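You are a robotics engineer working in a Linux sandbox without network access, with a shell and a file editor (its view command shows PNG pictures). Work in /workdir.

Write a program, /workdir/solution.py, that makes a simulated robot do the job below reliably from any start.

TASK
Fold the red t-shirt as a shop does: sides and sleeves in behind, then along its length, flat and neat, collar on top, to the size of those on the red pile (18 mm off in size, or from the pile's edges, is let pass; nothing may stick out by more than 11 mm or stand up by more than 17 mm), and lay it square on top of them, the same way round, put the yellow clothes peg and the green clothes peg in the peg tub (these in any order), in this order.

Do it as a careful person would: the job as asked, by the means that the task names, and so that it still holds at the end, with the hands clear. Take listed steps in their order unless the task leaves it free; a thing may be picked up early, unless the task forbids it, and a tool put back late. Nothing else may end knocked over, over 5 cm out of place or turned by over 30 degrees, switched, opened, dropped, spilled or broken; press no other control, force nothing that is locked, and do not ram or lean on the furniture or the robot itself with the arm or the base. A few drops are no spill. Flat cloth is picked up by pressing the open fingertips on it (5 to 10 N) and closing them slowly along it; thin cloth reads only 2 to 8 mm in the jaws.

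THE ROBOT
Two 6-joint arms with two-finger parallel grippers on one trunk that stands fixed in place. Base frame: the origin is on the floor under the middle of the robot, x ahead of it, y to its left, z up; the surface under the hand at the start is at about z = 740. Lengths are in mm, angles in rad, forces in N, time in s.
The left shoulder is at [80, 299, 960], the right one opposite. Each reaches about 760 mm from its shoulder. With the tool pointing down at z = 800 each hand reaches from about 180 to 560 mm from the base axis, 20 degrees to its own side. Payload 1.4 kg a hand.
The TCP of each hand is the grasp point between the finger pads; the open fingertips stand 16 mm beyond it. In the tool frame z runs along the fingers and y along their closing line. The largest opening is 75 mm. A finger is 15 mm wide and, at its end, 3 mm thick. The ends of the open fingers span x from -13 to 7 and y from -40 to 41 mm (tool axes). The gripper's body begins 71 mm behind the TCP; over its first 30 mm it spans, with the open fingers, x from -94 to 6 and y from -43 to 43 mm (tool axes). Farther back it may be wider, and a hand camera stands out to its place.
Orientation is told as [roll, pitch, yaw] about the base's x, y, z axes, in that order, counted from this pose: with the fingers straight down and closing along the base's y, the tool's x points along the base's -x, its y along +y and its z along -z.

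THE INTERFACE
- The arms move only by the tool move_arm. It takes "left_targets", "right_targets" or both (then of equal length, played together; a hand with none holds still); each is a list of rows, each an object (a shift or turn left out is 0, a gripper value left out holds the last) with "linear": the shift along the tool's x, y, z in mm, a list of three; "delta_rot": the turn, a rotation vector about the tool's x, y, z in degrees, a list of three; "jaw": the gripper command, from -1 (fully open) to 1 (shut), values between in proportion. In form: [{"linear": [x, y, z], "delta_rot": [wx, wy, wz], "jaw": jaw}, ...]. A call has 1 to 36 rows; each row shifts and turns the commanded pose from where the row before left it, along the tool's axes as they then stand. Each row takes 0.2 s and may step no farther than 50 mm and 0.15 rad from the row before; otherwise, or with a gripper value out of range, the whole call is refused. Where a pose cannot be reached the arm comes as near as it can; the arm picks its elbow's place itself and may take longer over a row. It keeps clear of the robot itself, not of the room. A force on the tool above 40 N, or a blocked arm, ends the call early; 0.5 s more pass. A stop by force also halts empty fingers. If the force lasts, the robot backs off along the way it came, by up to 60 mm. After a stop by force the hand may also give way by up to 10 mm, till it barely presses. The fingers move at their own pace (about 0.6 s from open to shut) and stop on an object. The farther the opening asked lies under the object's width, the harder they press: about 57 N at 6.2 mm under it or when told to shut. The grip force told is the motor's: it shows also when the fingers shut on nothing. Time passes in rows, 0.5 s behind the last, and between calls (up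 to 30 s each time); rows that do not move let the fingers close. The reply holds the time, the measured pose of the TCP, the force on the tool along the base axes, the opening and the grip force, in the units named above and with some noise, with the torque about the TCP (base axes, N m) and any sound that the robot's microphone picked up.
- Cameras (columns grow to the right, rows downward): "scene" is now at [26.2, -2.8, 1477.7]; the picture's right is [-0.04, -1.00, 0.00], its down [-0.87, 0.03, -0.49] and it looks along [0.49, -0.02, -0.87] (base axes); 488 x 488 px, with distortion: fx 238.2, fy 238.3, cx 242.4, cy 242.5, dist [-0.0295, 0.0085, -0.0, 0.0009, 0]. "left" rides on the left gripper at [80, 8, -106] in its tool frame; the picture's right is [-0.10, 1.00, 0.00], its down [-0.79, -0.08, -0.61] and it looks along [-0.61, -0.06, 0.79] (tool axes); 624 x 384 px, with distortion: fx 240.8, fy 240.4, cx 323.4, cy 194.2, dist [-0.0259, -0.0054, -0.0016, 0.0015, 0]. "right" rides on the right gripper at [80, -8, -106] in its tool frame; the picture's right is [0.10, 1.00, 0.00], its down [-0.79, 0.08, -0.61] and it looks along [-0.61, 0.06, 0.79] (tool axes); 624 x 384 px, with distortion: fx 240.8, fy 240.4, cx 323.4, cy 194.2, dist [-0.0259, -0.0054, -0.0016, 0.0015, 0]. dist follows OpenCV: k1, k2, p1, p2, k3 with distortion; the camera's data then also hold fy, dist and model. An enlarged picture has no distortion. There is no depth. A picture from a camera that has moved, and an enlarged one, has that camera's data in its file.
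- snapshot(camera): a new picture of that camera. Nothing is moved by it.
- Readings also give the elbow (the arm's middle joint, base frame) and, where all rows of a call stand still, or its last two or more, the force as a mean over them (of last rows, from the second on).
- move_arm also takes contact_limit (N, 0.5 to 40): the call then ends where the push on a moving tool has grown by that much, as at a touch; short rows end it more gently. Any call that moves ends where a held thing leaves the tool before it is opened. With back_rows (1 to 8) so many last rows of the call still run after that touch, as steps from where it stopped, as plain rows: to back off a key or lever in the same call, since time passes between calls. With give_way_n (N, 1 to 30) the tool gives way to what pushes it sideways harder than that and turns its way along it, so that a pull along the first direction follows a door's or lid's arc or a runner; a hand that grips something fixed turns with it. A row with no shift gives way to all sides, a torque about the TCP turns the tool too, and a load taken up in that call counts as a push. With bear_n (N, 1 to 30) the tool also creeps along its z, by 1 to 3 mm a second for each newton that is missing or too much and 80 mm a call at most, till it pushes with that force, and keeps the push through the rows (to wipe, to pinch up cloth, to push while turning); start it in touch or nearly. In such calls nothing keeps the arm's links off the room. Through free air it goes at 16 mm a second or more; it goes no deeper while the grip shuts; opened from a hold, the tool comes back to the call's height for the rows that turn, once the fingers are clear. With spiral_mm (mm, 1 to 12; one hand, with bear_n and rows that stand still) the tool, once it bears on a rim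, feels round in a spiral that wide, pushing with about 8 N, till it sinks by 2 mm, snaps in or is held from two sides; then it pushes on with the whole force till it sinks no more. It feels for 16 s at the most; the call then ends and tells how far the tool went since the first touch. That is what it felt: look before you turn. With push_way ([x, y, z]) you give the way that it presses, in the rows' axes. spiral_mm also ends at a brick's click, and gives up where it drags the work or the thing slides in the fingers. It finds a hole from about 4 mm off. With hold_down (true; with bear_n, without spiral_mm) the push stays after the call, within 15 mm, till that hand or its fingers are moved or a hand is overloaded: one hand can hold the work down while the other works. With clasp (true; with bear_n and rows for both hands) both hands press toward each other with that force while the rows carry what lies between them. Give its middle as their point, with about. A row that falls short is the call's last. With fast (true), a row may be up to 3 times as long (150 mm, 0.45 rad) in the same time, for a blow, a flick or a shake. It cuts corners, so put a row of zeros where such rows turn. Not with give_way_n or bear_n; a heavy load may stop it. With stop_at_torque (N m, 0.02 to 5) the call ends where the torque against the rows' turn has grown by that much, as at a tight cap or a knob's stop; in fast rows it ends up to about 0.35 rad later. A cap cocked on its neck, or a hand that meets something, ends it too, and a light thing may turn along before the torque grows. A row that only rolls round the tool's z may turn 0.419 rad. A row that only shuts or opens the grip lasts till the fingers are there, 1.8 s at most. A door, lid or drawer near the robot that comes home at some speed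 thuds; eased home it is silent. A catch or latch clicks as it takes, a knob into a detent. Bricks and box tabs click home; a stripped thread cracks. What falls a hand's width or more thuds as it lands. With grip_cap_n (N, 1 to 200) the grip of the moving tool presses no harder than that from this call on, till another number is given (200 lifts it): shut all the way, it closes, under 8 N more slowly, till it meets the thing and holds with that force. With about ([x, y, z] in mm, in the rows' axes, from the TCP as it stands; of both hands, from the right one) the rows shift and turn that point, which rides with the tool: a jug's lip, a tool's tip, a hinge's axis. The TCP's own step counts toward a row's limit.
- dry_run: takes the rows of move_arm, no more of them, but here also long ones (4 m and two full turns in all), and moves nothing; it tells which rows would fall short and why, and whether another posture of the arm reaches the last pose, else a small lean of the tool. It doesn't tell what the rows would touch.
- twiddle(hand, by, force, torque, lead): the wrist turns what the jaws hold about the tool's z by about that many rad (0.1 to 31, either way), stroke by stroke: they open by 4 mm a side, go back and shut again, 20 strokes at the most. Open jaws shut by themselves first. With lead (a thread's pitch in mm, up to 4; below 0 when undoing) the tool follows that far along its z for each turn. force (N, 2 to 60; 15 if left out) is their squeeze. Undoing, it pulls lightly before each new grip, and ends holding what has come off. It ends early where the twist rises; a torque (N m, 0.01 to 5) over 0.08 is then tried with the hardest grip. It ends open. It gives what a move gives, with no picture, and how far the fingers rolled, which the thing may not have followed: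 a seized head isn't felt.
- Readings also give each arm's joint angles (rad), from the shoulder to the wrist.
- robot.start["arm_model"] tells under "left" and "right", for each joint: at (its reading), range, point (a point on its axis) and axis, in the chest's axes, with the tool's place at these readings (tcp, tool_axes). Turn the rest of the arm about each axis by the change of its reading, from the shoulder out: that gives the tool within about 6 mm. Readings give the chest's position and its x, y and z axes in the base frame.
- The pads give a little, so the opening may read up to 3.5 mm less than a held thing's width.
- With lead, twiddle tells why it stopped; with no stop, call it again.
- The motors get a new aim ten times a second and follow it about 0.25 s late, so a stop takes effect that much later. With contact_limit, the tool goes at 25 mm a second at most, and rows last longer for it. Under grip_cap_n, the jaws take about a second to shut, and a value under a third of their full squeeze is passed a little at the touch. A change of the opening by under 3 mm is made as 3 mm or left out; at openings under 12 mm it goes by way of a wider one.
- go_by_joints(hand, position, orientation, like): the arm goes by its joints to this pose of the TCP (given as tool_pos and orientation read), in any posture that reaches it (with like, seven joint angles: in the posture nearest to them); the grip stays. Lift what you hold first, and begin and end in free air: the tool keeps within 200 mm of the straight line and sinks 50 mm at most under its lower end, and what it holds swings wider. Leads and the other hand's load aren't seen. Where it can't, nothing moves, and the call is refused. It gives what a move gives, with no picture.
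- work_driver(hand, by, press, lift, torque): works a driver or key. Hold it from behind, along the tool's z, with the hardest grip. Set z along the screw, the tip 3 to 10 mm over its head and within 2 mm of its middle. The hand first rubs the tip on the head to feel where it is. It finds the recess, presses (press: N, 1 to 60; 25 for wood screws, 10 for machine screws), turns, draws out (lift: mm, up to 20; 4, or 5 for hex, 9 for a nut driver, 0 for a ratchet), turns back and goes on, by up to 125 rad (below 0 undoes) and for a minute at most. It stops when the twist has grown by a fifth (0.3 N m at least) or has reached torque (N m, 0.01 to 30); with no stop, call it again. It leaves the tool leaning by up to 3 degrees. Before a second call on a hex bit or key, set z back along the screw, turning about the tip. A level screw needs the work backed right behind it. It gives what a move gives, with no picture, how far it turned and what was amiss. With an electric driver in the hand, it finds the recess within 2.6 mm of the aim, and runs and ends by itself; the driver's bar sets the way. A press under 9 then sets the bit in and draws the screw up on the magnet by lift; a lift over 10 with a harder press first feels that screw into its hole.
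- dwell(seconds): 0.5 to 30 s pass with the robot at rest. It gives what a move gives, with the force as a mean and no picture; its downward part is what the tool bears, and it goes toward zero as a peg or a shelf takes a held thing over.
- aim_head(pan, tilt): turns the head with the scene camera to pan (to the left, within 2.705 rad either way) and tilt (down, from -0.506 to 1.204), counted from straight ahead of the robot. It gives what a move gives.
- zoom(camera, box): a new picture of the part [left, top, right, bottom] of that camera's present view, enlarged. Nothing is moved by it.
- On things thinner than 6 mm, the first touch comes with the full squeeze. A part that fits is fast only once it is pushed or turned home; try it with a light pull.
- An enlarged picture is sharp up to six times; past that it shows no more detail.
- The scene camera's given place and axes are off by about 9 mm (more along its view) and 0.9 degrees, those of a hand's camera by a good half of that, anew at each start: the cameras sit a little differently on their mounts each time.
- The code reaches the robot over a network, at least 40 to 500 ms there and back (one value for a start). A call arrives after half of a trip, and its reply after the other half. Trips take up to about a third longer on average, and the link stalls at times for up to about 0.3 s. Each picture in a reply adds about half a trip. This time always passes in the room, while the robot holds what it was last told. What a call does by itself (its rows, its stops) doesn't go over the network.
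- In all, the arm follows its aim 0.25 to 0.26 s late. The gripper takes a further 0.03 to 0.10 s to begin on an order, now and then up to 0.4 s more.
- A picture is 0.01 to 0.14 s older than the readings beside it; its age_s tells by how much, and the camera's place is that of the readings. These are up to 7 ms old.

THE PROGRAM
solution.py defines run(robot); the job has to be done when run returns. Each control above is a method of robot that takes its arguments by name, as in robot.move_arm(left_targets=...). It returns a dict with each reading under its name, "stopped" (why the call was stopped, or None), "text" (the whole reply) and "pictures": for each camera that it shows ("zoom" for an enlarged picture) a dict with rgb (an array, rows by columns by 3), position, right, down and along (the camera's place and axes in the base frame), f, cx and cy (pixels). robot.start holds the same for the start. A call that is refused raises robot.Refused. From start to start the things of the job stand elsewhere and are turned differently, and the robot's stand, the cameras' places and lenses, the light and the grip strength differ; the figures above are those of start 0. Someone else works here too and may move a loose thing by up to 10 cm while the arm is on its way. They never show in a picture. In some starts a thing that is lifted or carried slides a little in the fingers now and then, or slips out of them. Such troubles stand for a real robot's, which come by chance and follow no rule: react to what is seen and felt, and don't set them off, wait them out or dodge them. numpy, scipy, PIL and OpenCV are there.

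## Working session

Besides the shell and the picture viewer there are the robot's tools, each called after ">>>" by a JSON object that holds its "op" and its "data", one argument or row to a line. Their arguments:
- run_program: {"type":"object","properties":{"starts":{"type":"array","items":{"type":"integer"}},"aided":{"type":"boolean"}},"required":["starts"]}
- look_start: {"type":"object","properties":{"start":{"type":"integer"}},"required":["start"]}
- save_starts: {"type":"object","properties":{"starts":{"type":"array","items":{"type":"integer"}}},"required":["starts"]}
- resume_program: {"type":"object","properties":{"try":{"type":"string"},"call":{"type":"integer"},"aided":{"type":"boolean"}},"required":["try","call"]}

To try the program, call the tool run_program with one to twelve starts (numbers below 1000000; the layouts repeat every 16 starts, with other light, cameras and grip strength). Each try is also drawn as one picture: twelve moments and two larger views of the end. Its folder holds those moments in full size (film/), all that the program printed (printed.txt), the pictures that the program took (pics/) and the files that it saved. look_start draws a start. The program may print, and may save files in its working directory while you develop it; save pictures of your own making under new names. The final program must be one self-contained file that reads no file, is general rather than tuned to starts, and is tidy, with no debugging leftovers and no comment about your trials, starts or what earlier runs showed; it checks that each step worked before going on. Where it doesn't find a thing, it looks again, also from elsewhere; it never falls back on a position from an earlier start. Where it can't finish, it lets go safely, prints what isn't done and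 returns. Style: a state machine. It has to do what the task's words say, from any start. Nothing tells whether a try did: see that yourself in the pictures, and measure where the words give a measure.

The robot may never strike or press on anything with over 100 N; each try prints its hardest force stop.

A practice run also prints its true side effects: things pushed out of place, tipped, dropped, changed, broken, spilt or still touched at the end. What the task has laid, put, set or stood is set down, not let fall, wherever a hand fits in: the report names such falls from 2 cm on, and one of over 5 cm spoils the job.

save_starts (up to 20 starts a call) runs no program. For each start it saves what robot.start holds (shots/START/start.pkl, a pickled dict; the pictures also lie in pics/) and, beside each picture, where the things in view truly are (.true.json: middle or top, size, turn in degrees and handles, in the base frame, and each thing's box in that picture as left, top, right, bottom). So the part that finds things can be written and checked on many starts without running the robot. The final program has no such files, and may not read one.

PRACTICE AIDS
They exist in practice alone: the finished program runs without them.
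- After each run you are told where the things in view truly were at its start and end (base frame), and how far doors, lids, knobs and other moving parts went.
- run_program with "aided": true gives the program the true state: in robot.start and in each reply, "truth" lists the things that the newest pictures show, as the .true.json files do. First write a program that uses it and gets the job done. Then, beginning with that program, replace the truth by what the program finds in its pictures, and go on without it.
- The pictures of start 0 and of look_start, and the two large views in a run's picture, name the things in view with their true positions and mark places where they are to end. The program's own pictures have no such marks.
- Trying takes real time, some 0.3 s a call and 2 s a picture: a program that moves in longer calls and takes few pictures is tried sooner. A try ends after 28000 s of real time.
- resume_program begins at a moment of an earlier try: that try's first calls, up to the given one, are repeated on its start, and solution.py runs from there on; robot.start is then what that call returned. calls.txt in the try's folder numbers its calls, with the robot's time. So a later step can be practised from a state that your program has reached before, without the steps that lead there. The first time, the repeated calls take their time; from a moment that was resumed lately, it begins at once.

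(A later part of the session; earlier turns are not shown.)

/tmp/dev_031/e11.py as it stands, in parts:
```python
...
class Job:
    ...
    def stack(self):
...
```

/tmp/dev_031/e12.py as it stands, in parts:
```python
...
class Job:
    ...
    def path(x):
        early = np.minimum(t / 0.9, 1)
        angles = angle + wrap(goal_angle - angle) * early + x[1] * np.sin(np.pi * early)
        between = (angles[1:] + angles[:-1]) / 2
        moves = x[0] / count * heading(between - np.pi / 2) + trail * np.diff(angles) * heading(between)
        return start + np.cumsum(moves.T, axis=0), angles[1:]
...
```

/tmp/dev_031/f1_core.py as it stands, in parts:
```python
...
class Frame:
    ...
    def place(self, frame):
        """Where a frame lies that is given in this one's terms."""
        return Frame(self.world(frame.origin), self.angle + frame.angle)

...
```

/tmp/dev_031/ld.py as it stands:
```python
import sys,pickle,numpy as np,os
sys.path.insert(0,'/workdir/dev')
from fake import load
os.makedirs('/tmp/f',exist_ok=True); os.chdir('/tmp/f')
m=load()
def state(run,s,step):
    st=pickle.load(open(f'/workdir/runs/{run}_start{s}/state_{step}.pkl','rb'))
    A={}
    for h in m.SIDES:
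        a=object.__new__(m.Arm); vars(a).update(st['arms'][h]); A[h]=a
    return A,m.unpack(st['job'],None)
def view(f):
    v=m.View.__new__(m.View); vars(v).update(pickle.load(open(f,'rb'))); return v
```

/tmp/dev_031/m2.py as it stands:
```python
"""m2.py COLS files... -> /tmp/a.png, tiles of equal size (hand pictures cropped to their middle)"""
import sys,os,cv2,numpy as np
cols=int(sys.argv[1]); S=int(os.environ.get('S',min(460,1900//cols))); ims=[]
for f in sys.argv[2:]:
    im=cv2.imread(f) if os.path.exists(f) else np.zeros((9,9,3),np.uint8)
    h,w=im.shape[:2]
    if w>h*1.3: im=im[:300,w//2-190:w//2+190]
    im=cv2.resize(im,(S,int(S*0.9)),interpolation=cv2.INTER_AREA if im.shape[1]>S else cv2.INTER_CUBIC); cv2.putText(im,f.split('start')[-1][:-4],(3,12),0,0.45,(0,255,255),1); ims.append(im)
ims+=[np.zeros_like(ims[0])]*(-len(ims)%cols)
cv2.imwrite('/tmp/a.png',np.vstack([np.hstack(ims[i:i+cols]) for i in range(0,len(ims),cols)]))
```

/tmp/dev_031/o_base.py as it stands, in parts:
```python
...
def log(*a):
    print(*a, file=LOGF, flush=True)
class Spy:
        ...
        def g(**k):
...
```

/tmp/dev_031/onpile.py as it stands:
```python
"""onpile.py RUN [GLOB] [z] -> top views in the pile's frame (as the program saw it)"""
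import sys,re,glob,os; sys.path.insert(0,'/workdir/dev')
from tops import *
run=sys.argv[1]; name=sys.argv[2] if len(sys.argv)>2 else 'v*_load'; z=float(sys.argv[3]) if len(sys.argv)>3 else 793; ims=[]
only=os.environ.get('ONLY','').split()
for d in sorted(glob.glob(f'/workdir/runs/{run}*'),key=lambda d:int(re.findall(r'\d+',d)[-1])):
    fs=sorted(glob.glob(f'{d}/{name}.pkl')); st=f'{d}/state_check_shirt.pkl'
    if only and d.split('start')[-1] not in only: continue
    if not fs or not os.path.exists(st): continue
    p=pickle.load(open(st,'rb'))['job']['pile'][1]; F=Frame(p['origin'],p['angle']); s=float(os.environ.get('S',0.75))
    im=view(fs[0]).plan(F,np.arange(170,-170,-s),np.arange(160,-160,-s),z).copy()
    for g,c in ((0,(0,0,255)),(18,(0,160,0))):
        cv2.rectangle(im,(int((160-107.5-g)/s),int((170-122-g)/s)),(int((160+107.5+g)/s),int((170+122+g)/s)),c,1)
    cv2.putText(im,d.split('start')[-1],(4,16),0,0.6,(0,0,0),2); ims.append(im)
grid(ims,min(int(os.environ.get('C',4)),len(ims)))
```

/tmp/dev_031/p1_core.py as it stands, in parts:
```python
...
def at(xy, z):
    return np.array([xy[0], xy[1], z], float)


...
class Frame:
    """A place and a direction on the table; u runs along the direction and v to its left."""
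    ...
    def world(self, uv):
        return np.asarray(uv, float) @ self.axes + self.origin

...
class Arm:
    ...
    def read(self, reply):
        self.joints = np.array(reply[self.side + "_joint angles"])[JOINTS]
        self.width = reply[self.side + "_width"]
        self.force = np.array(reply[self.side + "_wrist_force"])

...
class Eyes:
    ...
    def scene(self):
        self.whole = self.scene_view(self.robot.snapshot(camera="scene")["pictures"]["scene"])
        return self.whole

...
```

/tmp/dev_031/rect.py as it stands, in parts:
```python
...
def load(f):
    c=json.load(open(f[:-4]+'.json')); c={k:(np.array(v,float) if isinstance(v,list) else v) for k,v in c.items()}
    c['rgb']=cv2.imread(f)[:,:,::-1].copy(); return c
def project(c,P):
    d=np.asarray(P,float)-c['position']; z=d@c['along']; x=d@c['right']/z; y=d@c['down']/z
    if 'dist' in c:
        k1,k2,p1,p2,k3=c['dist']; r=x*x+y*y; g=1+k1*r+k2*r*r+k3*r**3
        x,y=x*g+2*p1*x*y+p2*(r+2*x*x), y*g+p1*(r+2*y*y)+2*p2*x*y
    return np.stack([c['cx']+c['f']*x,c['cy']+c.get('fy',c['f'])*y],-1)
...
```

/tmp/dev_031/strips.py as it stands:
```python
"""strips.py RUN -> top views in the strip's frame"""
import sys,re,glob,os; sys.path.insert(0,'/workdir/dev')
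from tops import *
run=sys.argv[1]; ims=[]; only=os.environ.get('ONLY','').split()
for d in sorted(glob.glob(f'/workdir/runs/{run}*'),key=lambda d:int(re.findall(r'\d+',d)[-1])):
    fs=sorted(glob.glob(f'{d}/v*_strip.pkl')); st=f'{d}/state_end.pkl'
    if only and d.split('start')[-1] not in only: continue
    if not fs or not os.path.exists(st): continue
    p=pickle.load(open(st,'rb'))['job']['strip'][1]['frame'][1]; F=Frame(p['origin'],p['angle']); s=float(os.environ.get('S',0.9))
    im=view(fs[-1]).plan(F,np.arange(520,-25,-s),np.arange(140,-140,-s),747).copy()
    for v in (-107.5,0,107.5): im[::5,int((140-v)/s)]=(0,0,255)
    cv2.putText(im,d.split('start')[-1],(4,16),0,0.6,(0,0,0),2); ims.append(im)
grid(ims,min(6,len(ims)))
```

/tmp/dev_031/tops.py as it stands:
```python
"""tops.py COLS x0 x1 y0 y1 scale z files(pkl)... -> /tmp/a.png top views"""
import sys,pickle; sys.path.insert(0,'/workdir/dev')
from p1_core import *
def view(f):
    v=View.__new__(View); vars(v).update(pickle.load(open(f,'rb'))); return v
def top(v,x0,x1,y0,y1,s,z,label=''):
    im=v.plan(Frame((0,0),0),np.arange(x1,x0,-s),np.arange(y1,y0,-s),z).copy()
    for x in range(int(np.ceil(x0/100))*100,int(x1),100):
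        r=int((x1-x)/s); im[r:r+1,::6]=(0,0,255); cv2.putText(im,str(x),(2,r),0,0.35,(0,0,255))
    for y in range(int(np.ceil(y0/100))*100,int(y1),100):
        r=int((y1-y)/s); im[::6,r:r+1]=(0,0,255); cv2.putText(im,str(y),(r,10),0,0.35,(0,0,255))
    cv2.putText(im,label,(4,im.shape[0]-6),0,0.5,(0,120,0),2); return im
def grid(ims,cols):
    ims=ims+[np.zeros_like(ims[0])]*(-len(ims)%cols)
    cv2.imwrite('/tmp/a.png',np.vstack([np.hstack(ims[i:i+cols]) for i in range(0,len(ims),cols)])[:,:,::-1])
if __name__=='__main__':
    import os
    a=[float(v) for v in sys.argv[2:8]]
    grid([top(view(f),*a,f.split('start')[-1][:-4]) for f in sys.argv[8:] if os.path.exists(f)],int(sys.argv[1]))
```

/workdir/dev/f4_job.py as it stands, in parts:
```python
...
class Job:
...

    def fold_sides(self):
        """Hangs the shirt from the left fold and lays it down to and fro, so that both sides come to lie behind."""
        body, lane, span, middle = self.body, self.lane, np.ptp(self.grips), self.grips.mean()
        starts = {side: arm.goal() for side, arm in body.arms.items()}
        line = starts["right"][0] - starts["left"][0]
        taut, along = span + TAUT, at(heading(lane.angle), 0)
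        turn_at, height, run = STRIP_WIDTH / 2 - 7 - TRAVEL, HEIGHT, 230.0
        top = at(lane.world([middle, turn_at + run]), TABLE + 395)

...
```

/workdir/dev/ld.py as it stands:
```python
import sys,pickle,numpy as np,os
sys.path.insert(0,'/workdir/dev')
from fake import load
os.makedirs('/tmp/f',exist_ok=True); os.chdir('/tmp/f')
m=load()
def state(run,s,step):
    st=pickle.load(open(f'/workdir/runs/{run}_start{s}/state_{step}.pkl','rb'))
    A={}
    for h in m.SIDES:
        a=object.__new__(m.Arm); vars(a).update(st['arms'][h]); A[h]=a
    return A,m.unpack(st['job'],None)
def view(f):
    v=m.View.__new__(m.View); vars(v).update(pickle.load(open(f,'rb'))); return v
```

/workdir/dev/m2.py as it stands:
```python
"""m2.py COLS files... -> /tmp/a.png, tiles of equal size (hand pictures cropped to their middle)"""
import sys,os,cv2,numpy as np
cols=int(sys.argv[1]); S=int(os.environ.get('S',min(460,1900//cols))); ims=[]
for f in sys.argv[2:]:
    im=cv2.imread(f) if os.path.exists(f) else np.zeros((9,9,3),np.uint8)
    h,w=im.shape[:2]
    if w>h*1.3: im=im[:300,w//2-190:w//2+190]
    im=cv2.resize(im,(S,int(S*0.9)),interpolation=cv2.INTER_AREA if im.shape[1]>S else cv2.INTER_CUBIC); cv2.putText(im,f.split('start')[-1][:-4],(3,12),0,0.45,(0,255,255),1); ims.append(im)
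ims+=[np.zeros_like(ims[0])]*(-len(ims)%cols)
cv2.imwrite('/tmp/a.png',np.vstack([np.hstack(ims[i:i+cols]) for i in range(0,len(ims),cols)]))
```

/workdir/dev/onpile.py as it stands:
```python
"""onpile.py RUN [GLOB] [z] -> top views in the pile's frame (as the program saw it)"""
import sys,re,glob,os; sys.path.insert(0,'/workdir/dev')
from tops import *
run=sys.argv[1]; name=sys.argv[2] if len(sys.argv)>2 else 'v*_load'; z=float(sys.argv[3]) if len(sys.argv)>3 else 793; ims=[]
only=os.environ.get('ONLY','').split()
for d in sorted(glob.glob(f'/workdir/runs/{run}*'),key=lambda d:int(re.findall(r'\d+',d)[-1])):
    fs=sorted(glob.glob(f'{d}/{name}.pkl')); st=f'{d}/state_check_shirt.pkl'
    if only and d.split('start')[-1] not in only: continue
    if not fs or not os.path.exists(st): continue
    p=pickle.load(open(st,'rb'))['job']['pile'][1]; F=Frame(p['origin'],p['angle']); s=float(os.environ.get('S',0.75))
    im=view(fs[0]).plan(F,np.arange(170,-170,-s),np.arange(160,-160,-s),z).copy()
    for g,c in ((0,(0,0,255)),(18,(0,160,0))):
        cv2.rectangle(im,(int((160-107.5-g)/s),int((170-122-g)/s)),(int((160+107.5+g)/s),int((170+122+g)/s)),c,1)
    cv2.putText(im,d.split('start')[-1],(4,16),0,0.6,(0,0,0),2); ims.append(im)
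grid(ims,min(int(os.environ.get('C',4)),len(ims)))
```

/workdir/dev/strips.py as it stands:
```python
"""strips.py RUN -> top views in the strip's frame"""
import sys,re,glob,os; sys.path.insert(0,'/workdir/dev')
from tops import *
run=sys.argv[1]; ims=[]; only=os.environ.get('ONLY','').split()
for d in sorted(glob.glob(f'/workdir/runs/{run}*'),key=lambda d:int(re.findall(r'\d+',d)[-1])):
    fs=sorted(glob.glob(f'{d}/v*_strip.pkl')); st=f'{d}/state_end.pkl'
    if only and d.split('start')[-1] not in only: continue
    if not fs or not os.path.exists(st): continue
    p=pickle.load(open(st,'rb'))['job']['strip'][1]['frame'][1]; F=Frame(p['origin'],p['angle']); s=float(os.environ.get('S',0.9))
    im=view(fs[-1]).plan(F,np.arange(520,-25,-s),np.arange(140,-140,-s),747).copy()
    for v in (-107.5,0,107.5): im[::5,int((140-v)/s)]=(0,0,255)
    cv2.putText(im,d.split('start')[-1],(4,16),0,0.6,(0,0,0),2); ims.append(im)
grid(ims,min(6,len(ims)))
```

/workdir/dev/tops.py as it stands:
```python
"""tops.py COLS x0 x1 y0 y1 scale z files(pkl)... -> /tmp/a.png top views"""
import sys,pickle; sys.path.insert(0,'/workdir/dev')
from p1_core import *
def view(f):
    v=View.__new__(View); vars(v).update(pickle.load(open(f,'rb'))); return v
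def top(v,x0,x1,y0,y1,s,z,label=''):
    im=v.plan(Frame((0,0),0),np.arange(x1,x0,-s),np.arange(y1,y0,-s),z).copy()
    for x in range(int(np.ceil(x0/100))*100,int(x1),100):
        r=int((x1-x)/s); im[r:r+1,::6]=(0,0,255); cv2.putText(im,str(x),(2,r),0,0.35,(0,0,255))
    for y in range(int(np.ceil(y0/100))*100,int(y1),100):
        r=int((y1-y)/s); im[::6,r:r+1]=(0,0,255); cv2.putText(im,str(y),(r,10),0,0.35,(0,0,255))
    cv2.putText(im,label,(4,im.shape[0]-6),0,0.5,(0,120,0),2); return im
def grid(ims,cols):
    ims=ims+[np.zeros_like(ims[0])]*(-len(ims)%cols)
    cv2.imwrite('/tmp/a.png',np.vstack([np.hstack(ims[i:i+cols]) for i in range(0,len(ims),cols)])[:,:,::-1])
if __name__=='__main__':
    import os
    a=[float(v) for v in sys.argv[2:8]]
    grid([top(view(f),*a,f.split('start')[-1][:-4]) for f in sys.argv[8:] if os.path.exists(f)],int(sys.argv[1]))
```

```bash
cd /workdir; cat > dev/sumr.py <<'E'
"""sumr.py RUN: one line a start"""
import sys,glob,re,os
for d in sorted(glob.glob(f'/workdir/runs/{sys.argv[1]}*'),key=lambda d:int(re.findall(r'\d+',d)[-1])):
    if not os.path.exists(d+'/log.txt'): continue
    L=open(d+'/log.txt').read(); g=lambda p:re.findall(p,L)
    print(d.split('start')[-1],*g(r'VARIANT (.*)'),'| hem',*g(r'closed left \[.*?\] (\S+)')[:-2],'| strip',*[' '.join(x) for x in g(r'strip widths \[(.*?)\] length (\d+)')],'z',*g(r'_strip scene.*top_z (\d+)'),'| grips',*g(r'grip widths \[(.*)\]'),'| top',*g(r'_load scene.*top_z (\d+)'),*[a[0]+b for a,b in g(r'TOP (\w+) (\d+)')],'|',*[x[:40] for x in g(r'TROUBLE (.*)')])
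E
python3 dev/sumr.py 032; python3 dev/strips.py 032; cp /tmp/a.png /tmp/b.png; python3 dev/onpile.py 032
```

```text
32 0 taut 12 travel 240 straight spread 3.0 | hem 3.4 | strip 207.9 218.9 490 z 769 | grips 7.0, 7.3 7.8, 7.6 | top 821 s821 p819 e819 |
33 1 taut 24 travel 240 straight spread 7.0 | hem 2.9 | strip 213.2 213.6 488 z 769 | grips 6.2, 7.2 6.8, 8.5 | top 818 s818 e818 |
34 2 taut 24 travel 228 roll spread 7.0 | hem 5.4 | strip 222.1 193.5 485 z 769 | grips 8.2, 5.8 6.5, 6.4 | top 825 s825 p824 e824 |
37 5 taut 24 travel 240 roll spread 3.0 | hem 3.0 | strip 223.4 210.1 489 z 766 | grips 5.6, 6.6 8.5, 6.6 | top 819 s819 e824 |
38 6 taut 24 travel 228 roll spread 7.0 | hem 3.0 | strip 202.9 206.8 503 z 769 | grips 5.5, 5.6 6.6, 6.9 | top 820 s820 p820 e819 |
40 8 taut 24 travel 228 straight spread 3.0 | hem 2.9 | strip 209.2 204.5 488 z 763 | grips 4.8, 5.8 6.1, 6.6 | top 822 s822 p822 e822 |
43 11 taut 12 travel 240 roll spread 7.0 | hem 3.1 | strip 219.4 219.5 493 z 765 | grips 5.3, 8.3 8.2, 8.5 | top 826 s826 e825 | put_pegs stopped in row 16 (left hand): 
44 12 taut 12 travel 228 straight spread 7.0 | hem 4.2 | strip 209.6 213.3 489 z 763 | grips 6.7, 5.1 6.5, 6.6 | top 818 s818 p818 e819 |
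45 13 taut 24 travel 228 straight spread 3.0 | hem 2.6 | strip 207.6 189.3 485 z 766 | grips 7.6, 6.6 6.6, 6.9 | top 817 s817 e824 |
46 13 taut 24 travel 228 straight spread 3.0 | hem | strip z | grips | top | survey the yellow peg is not to be seen survey the yellow peg is not to be seen
52 4 taut 12 travel 240 straight spread 3.0 | hem 5.1 | strip 212.7 219.6 490 z 767 | grips 7.0, 5.9 6.6, 6.6 | top 815 s815 p815 e814 |
58 10 taut 12 travel 228 roll spread 3.0 | hem 4.5 | strip 210.9 210.1 493 z 764 | grips 6.7, 5.4 6.4, 8.0 | top 815 s815 p815 e815 |
```

View /tmp/b.png

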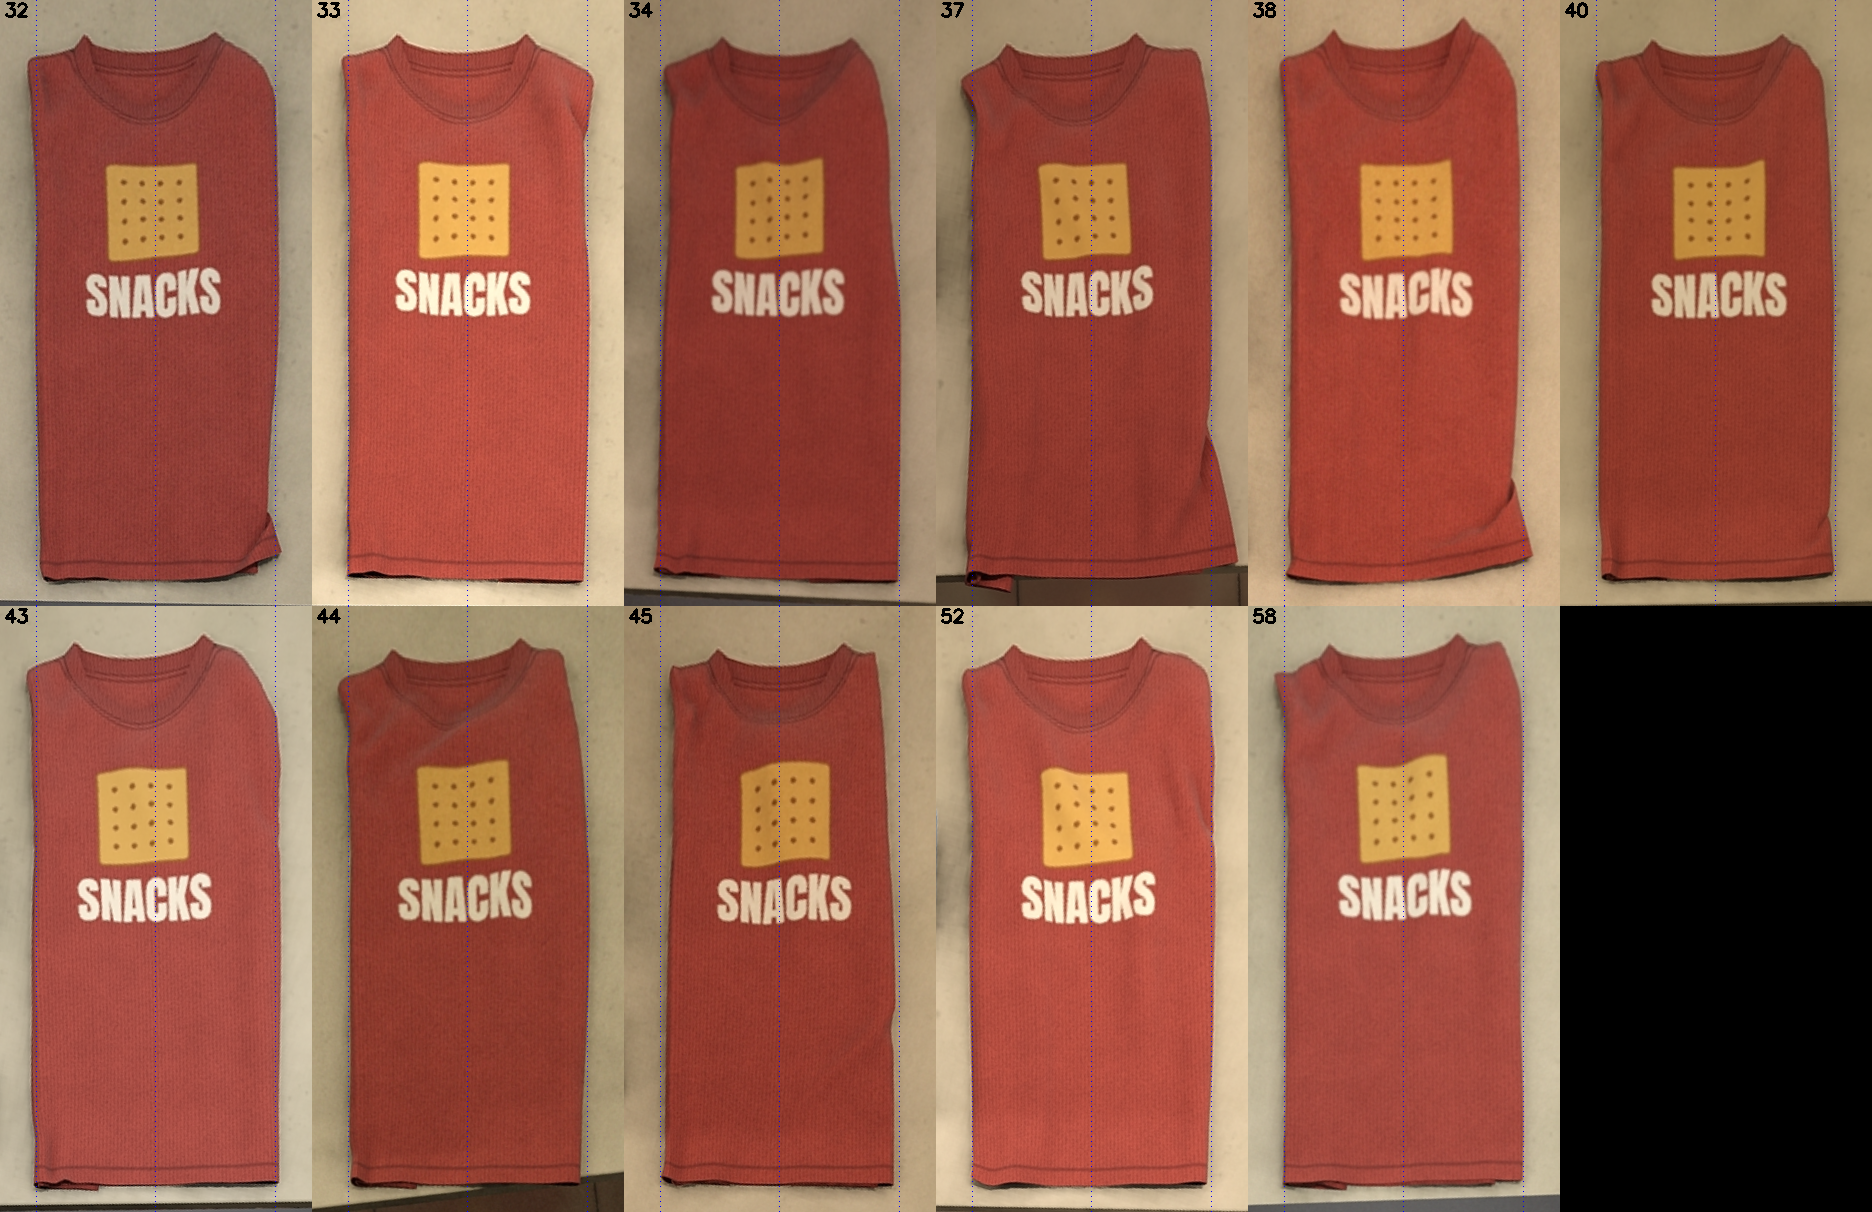

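View /tmp/a.png

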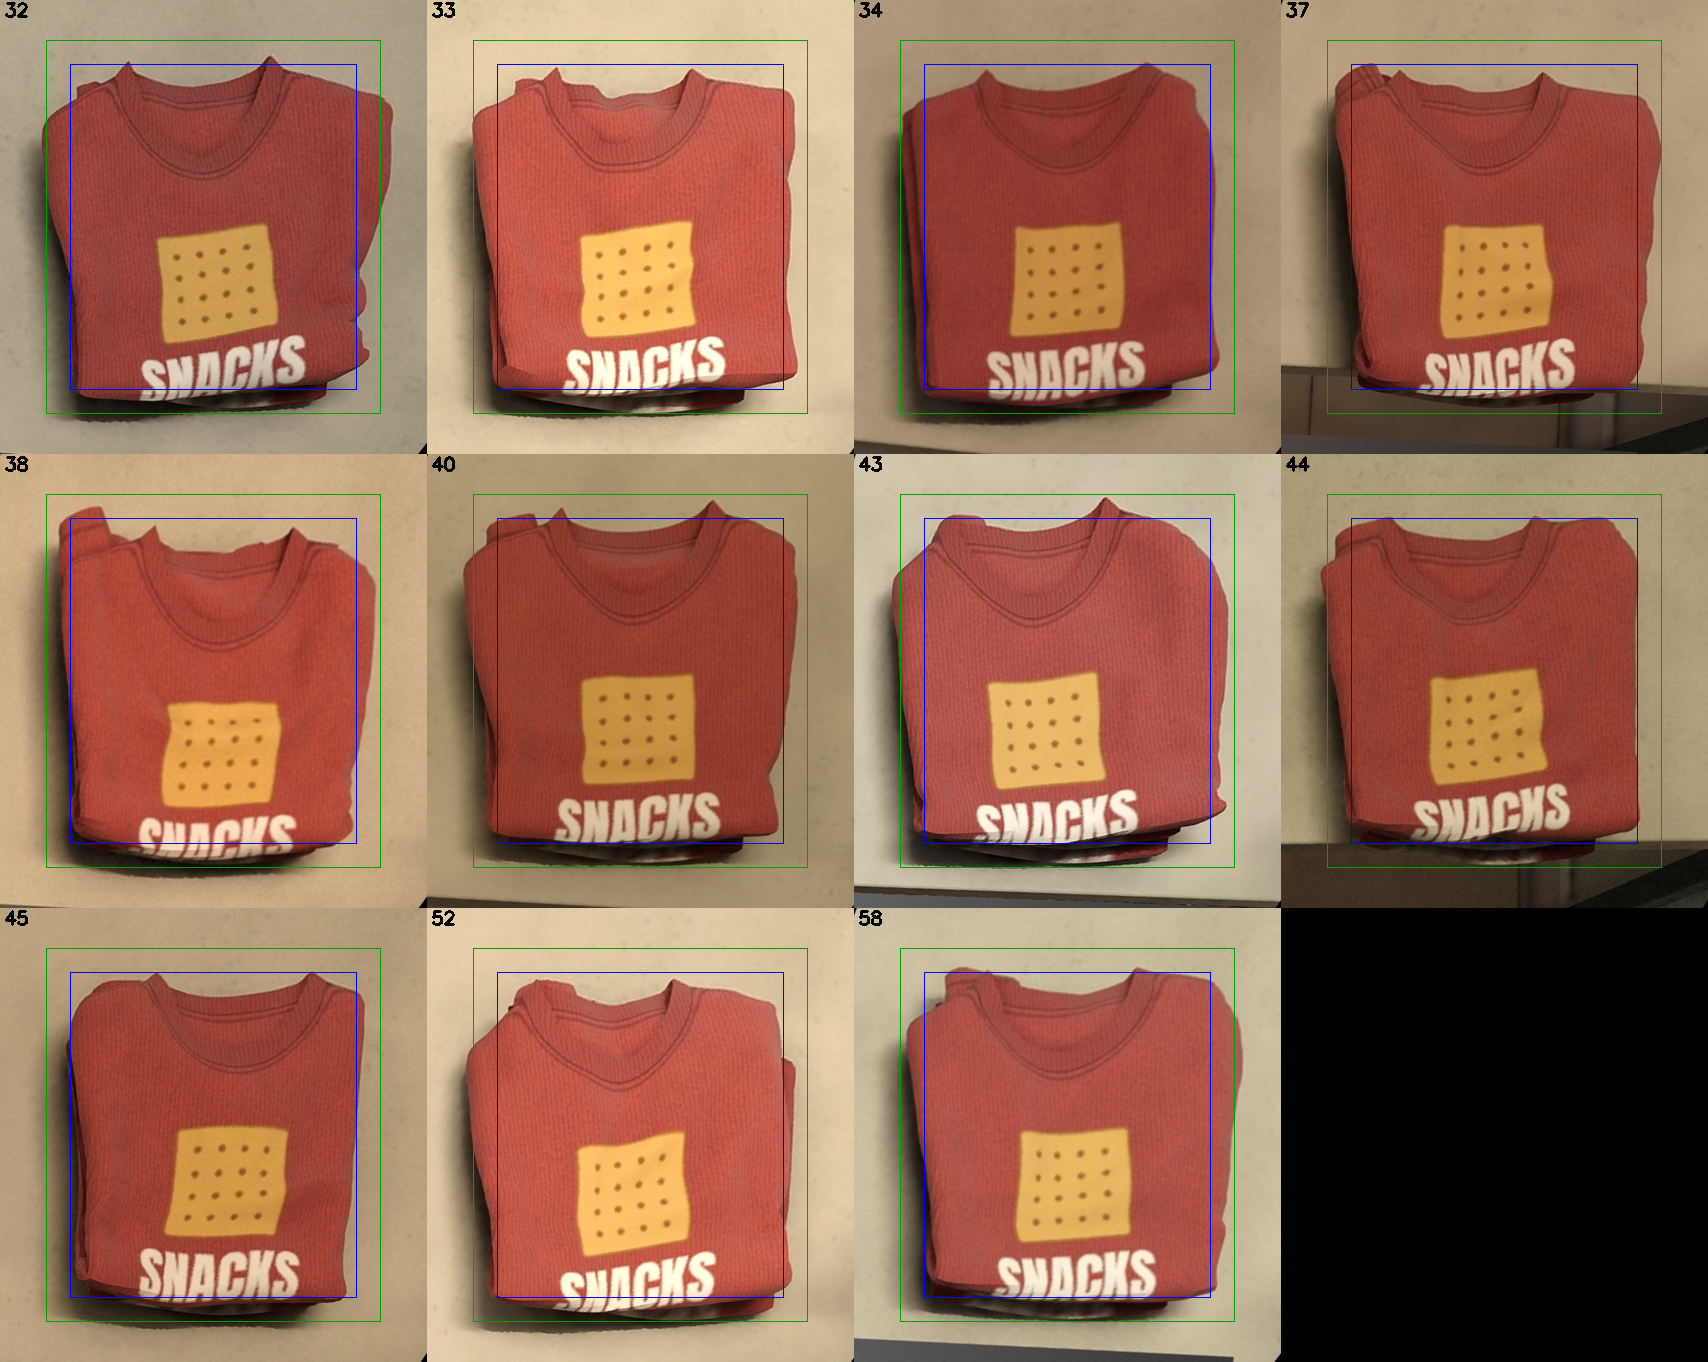

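```bash
cd /workdir; cat > dev/sides.py <<'E'
"""sides.py RUN NAME: side views, rectified onto the pile's middle plane"""
import sys,re,glob,os; sys.path.insert(0,'/workdir/dev')
from tops import *
ims=[]
for d in sorted(glob.glob(f'/workdir/runs/{sys.argv[1]}*'),key=lambda d:int(re.findall(r'\d+',d)[-1])):
    f=f'{d}/{sys.argv[2]}.pkl'
    if not os.path.exists(f): continue
    p=pickle.load(open(f'{d}/state_check_shirt.pkl','rb'))['job']['pile'][1]; F=Frame(p['origin'],p['angle']); v=view(f); s=0.6
    us,zs=np.arange(190,-190,-s),np.arange(850,715,-s); U,Z=np.meshgrid(us,zs)
    P=np.dstack([F.world(np.stack([U,0*U+float(os.environ.get('V',40))],-1)),Z]); px=v.project(P).astype(np.float32)
    im=cv2.remap(v.rgb,px[...,0],px[...,1],cv2.INTER_CUBIC)
    for z in (781,802,819): im[int((850-z)/s),::6]=(0,0,255)
    cv2.putText(im,d.split('start')[-1]+f' cam z {v.place[2]:.0f}',(4,16),0,0.6,(0,0,0),2); ims.append(im)
grid(ims,3)
E
python3 dev/sides.py 032 side1
```

```text
(no output)
```

View /tmp/a.png

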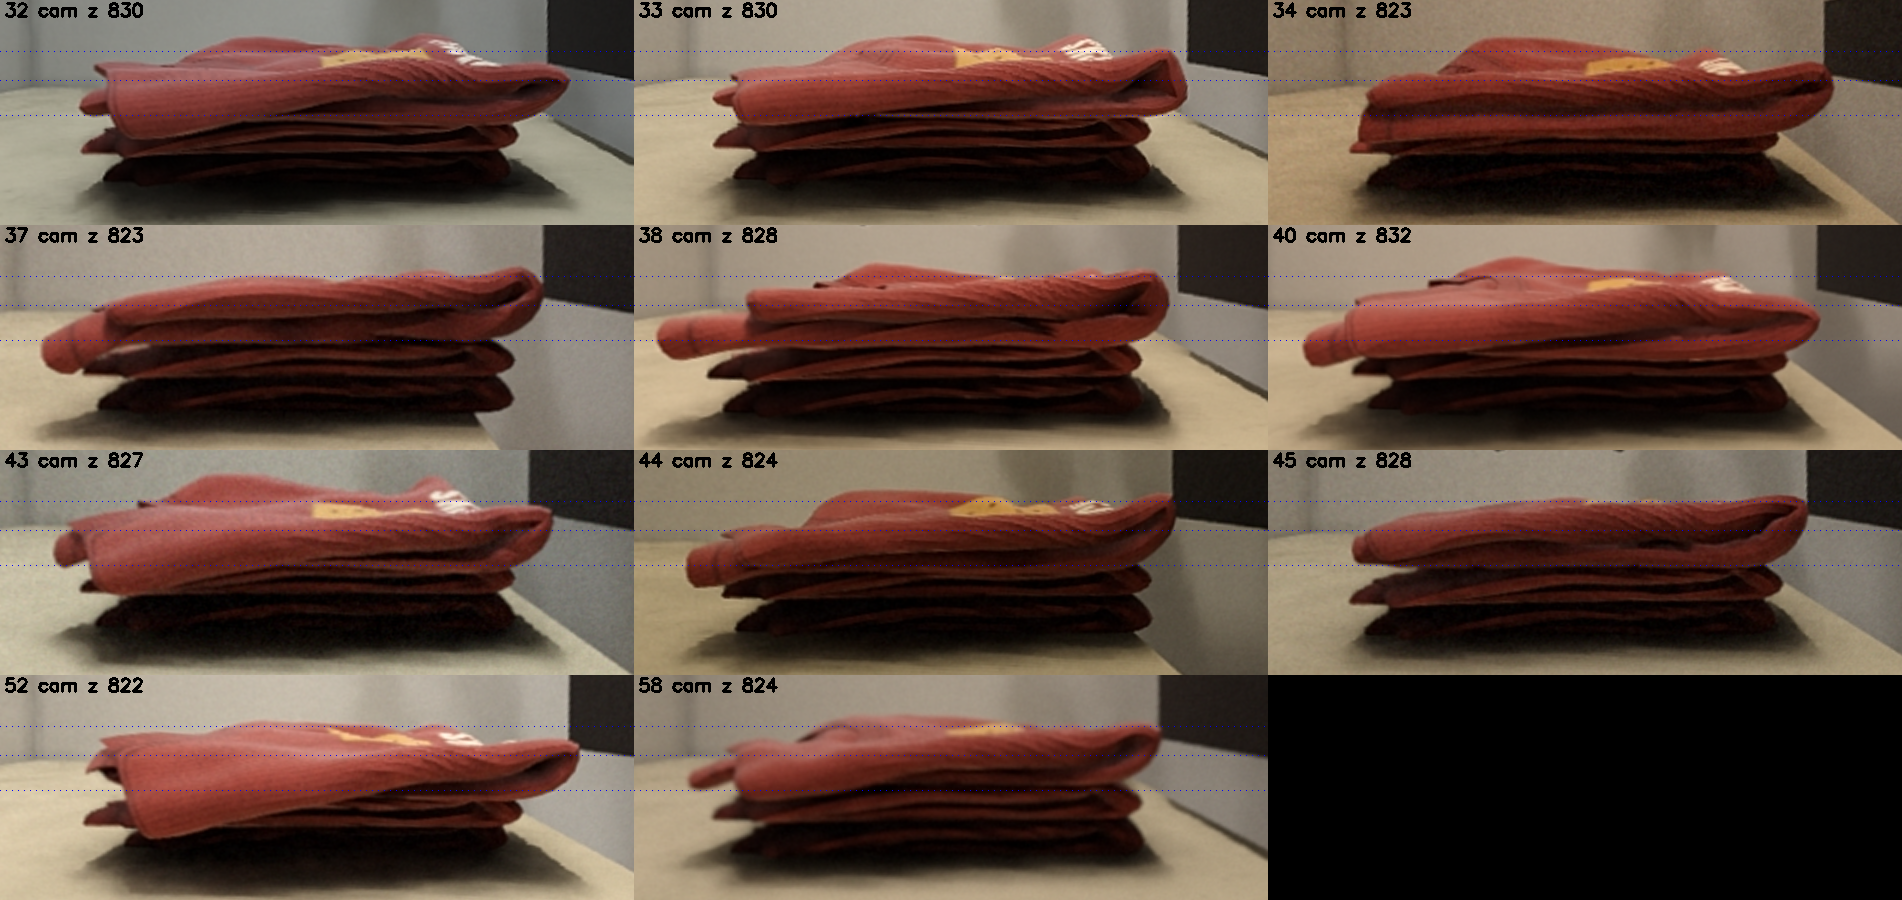

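```bash
cd /workdir/dev; cat > /tmp/q.py <<'E'
from ld import *
import re
for s in (32,33,34,37,38,40,43,44,45,52,58):
    A,j=state('032',s,'fold_sides')
    L=open(f'/workdir/runs/032_start{s}/log.txt').read()
    t=L[L.index('===== take_shirt'):L.index('===== fetch_pile')]
    print(s,j['grips'][0],round(np.degrees(j['shirt'].angle),1),re.findall(r'pinch left \[.*?\] (.*)',t),re.findall(r'closed left \[.*?\] (\S+)',t),re.findall(r'left at.* w (\S+)',t),re.findall(r'left at.*err (\[.*?\])',t)[:2],re.findall(r'right at.*err (\[.*?\])',t)[:2], re.findall(r'pinch right \[.*?\] (.*)',t),[x[:4] for x in re.findall(r'upper.*\] (\S+)',t)])
E
python3 -c "exec(open('/tmp/q.py').read())"; cd ..; grep -v "^  #" runs/032_start46/log.txt | cut -c1-150 | head -40; python3 dev/m2.py 4 runs/032_start46/v0[4-9]*.jpg runs/032_start46/v1[0-4]*.jpg
```

```text
32 17.0 -1.9 ['[ -1.9 -20.1]'] ['3.4'] ['3.4', '3.4', '3.4'] ['[ 4.3 -0.3 -2.2]', '[  5.    3.3 -12.5]'] ['[ -4.    3.8 -16.7]', '[ -5.6  -1.7 -14.7]'] ['[21.  34.4]'] ['1.34', '3.09']
33 29.0 1.3 ['[ -4.4 -28.6]'] ['2.9'] ['2.6', '2.5', '2.5'] ['[ 7.5 -0.4 -2.8]', '[ 9.6  2.3 -5.6]'] ['[ -5.2   2.5 -23.6]', '[ -5.9   0.8 -12.6]'] ['[15.7 31.5]'] []
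34 17.0 0.1 ['[ 5.8 -2.9]'] ['5.4'] ['3.2', '3.2', '3.2'] ['[ 7.3 -0.3 -1. ]', '[10.7  1.5 -6.9]'] ['[ -5.3   2.5 -10.4]', '[-3.5  3.9 -7.3]'] ['[11.1 34.4]'] ['2.51']
37 17.0 -1.9 ['[-24.8  14.3]'] ['3.0'] ['2.9', '2.9', '2.9'] ['[12.9  0.3 -1.3]', '[ 12.3   3.3 -12.8]'] ['[ -7.2   8.1 -14.6]', '[-10.3   2.  -19. ]'] ['[ 9.8 28.6]'] ['3.49']
38 33.0 0.2 ['[ 11.7 -28.6]'] ['3.0'] ['2.9', '2.9', '2.7'] ['[ 7.7 -1.4 -0.6]', '[ 5.7  5.8 -8.8]'] ['[-7.3  3.2 -7.3]', '[ -9.   -2.7 -17.6]'] ['[11.  25.8]'] []
40 17.0 0.1 ['[  0.1 -11.5]'] ['2.9'] ['2.7', '2.7', '2.7'] ['[ 8.1  0.2 -2.3]', '[ 5.6  2.6 -9.6]'] ['[ -4.    4.9 -11. ]', '[ -4.1  -1.5 -11.9]'] ['[27.  34.4]'] ['8.83', '11.1']
43 13.0 0.7 ['[  0.7 -11.5]'] ['3.1'] ['2.9', '2.9', '2.9'] ['[ 5.4 -0.7 -2.6]', '[  4.1   4.5 -14.7]'] ['[ -4.8   0.4 -12.5]', '[-5.3  1.4 -5.8]'] ['[12.9 34.4]'] ['3.84']
44 13.0 1.5 ['[ 1.5 -0. ]'] ['4.2'] ['4.0', '4.0', '4.0'] ['[ 3.7 -0.1 -1.3]', '[ 6.   2.2 -7.6]'] ['[ -0.5   0.1 -21.6]', '[-2.3 -1.6  1. ]'] ['[20.4 34.4]'] ['8.29', '9.92']
45 17.0 -0.1 ['[ -0.1 -11.5]'] ['2.6'] ['2.6', '2.6', '2.6'] ['[13.  -1.6 -1.7]', '[14.4  2.6 -8.6]'] ['[ -7.7   5.3 -15.7]', '[-10.4  -0.7 -18.8]'] ['[11.1 31.5]'] ['1.67']
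52 13.0 -1.6 ['[27.  -8.6]'] ['5.1'] ['2.3', '2.3', '2.3'] ['[ 2.5 -1.  -1.4]', '[  4.3   7.3 -14.9]'] ['[-4.1 -1.6 -6. ]', '[-3.6 -3.6  3.7]'] ['[ 5.8 34.4]'] []
58 25.0 1.6 ['[ 13.1 -28.6]'] ['4.5'] ['4.2', '3.8', '3.8'] ['[ 5.5 -0.9 -2.5]', '[  2.5   3.7 -11.9]'] ['[-4.4  1.  -8.6]', '[-1.3  0.8 -9.1]'] ['[12.2 31.5]'] []
VARIANT 13 taut 24 travel 228 straight spread 3.0
===== calibrate 0 0.0
seen v01_spread_shirt scene [ 196. -100.] 0.0 
misfit [ 5.4  8.6  2.9  6.5  1.8  4.6 11.4  2.9  3.2  3.3  4.1  3.   2.7 11.9 15.2  2.3  3.3 10.  11.4  6.7 14.8 17.9  4.3  6.4] shirt [182.6 -95.2] -
===== survey 82 115.3
pile share 0.89
seen v02_pile scene [ 354.2 -506.2] 5.6 ERR [ 0.1 -0.4] -0.6 [([362.0, -510.0], -84.0), ([365.0, -514.0], -87.0)]
seen v03_tub scene None 
seen v04_tub hand [424.7 295. ] 90.0 ERR [-0.5  1.6] -0.3
seen v05_green_peg scene [364.8 147.1] -27.5 ERR [1.6 3. ] 1.2
seen v06_yellow_peg scene None 
seen v07_yellow_peg hand None 
seen v08_yellow_peg scene None 
seen v09_yellow_peg hand None 
seen v10_yellow_peg scene None 
seen v11_yellow_peg hand None 
seen v12_yellow_peg scene None 
seen v13_yellow_peg hand None 
seen v14_yellow_peg scene None 
seen v15_yellow_peg hand None 
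TROUBLE survey the yellow peg is not to be seen
ne 1623, in run
    mark(job, state); getattr(job, state)()
                      ~~~~~~~~~~~~~~~~~~~^^
  File "solution.py", line 1168, in survey
    self.see_peg(colour)
    ~~~~~~~~~~~~^^^^^^^^
  File "solution.py", line 1120, in see_peg
    self.pegs[colour] = self.seek(colour + " peg", lambda view: find_peg(view, colour), self.left_views())
                        ~~~~~~~~~^^^^^^^^^^^^^^^^^^^^^^^^^^^^^^^^^^^^^^^^^^^^^^^^^^^^^^^^^^^^^^^^^^^^^^^^^
  File "solution.py", line 1111, in seek
    raise Trouble(f"the {name} is not to be seen")
<run_path>.Trouble: the yellow peg is not to be seen

===== survey 119 159.8
pile share 0.93
seen v16_pile scene [ 354.2 -506.3] 5.7 ERR [ 0.1 -0.5] -0.6 [([362.0, -510.0], -84.0), ([365.0, -514.0], -87.0)]
seen v17_tub scene None 
seen v18_tub hand [426.2 295. ] 90.0 ERR [-0.5  3.1] -0.3
seen v19_green_peg scene [364.3 145.5] -27.8 ERR [1.9 1.4] 0.9
```

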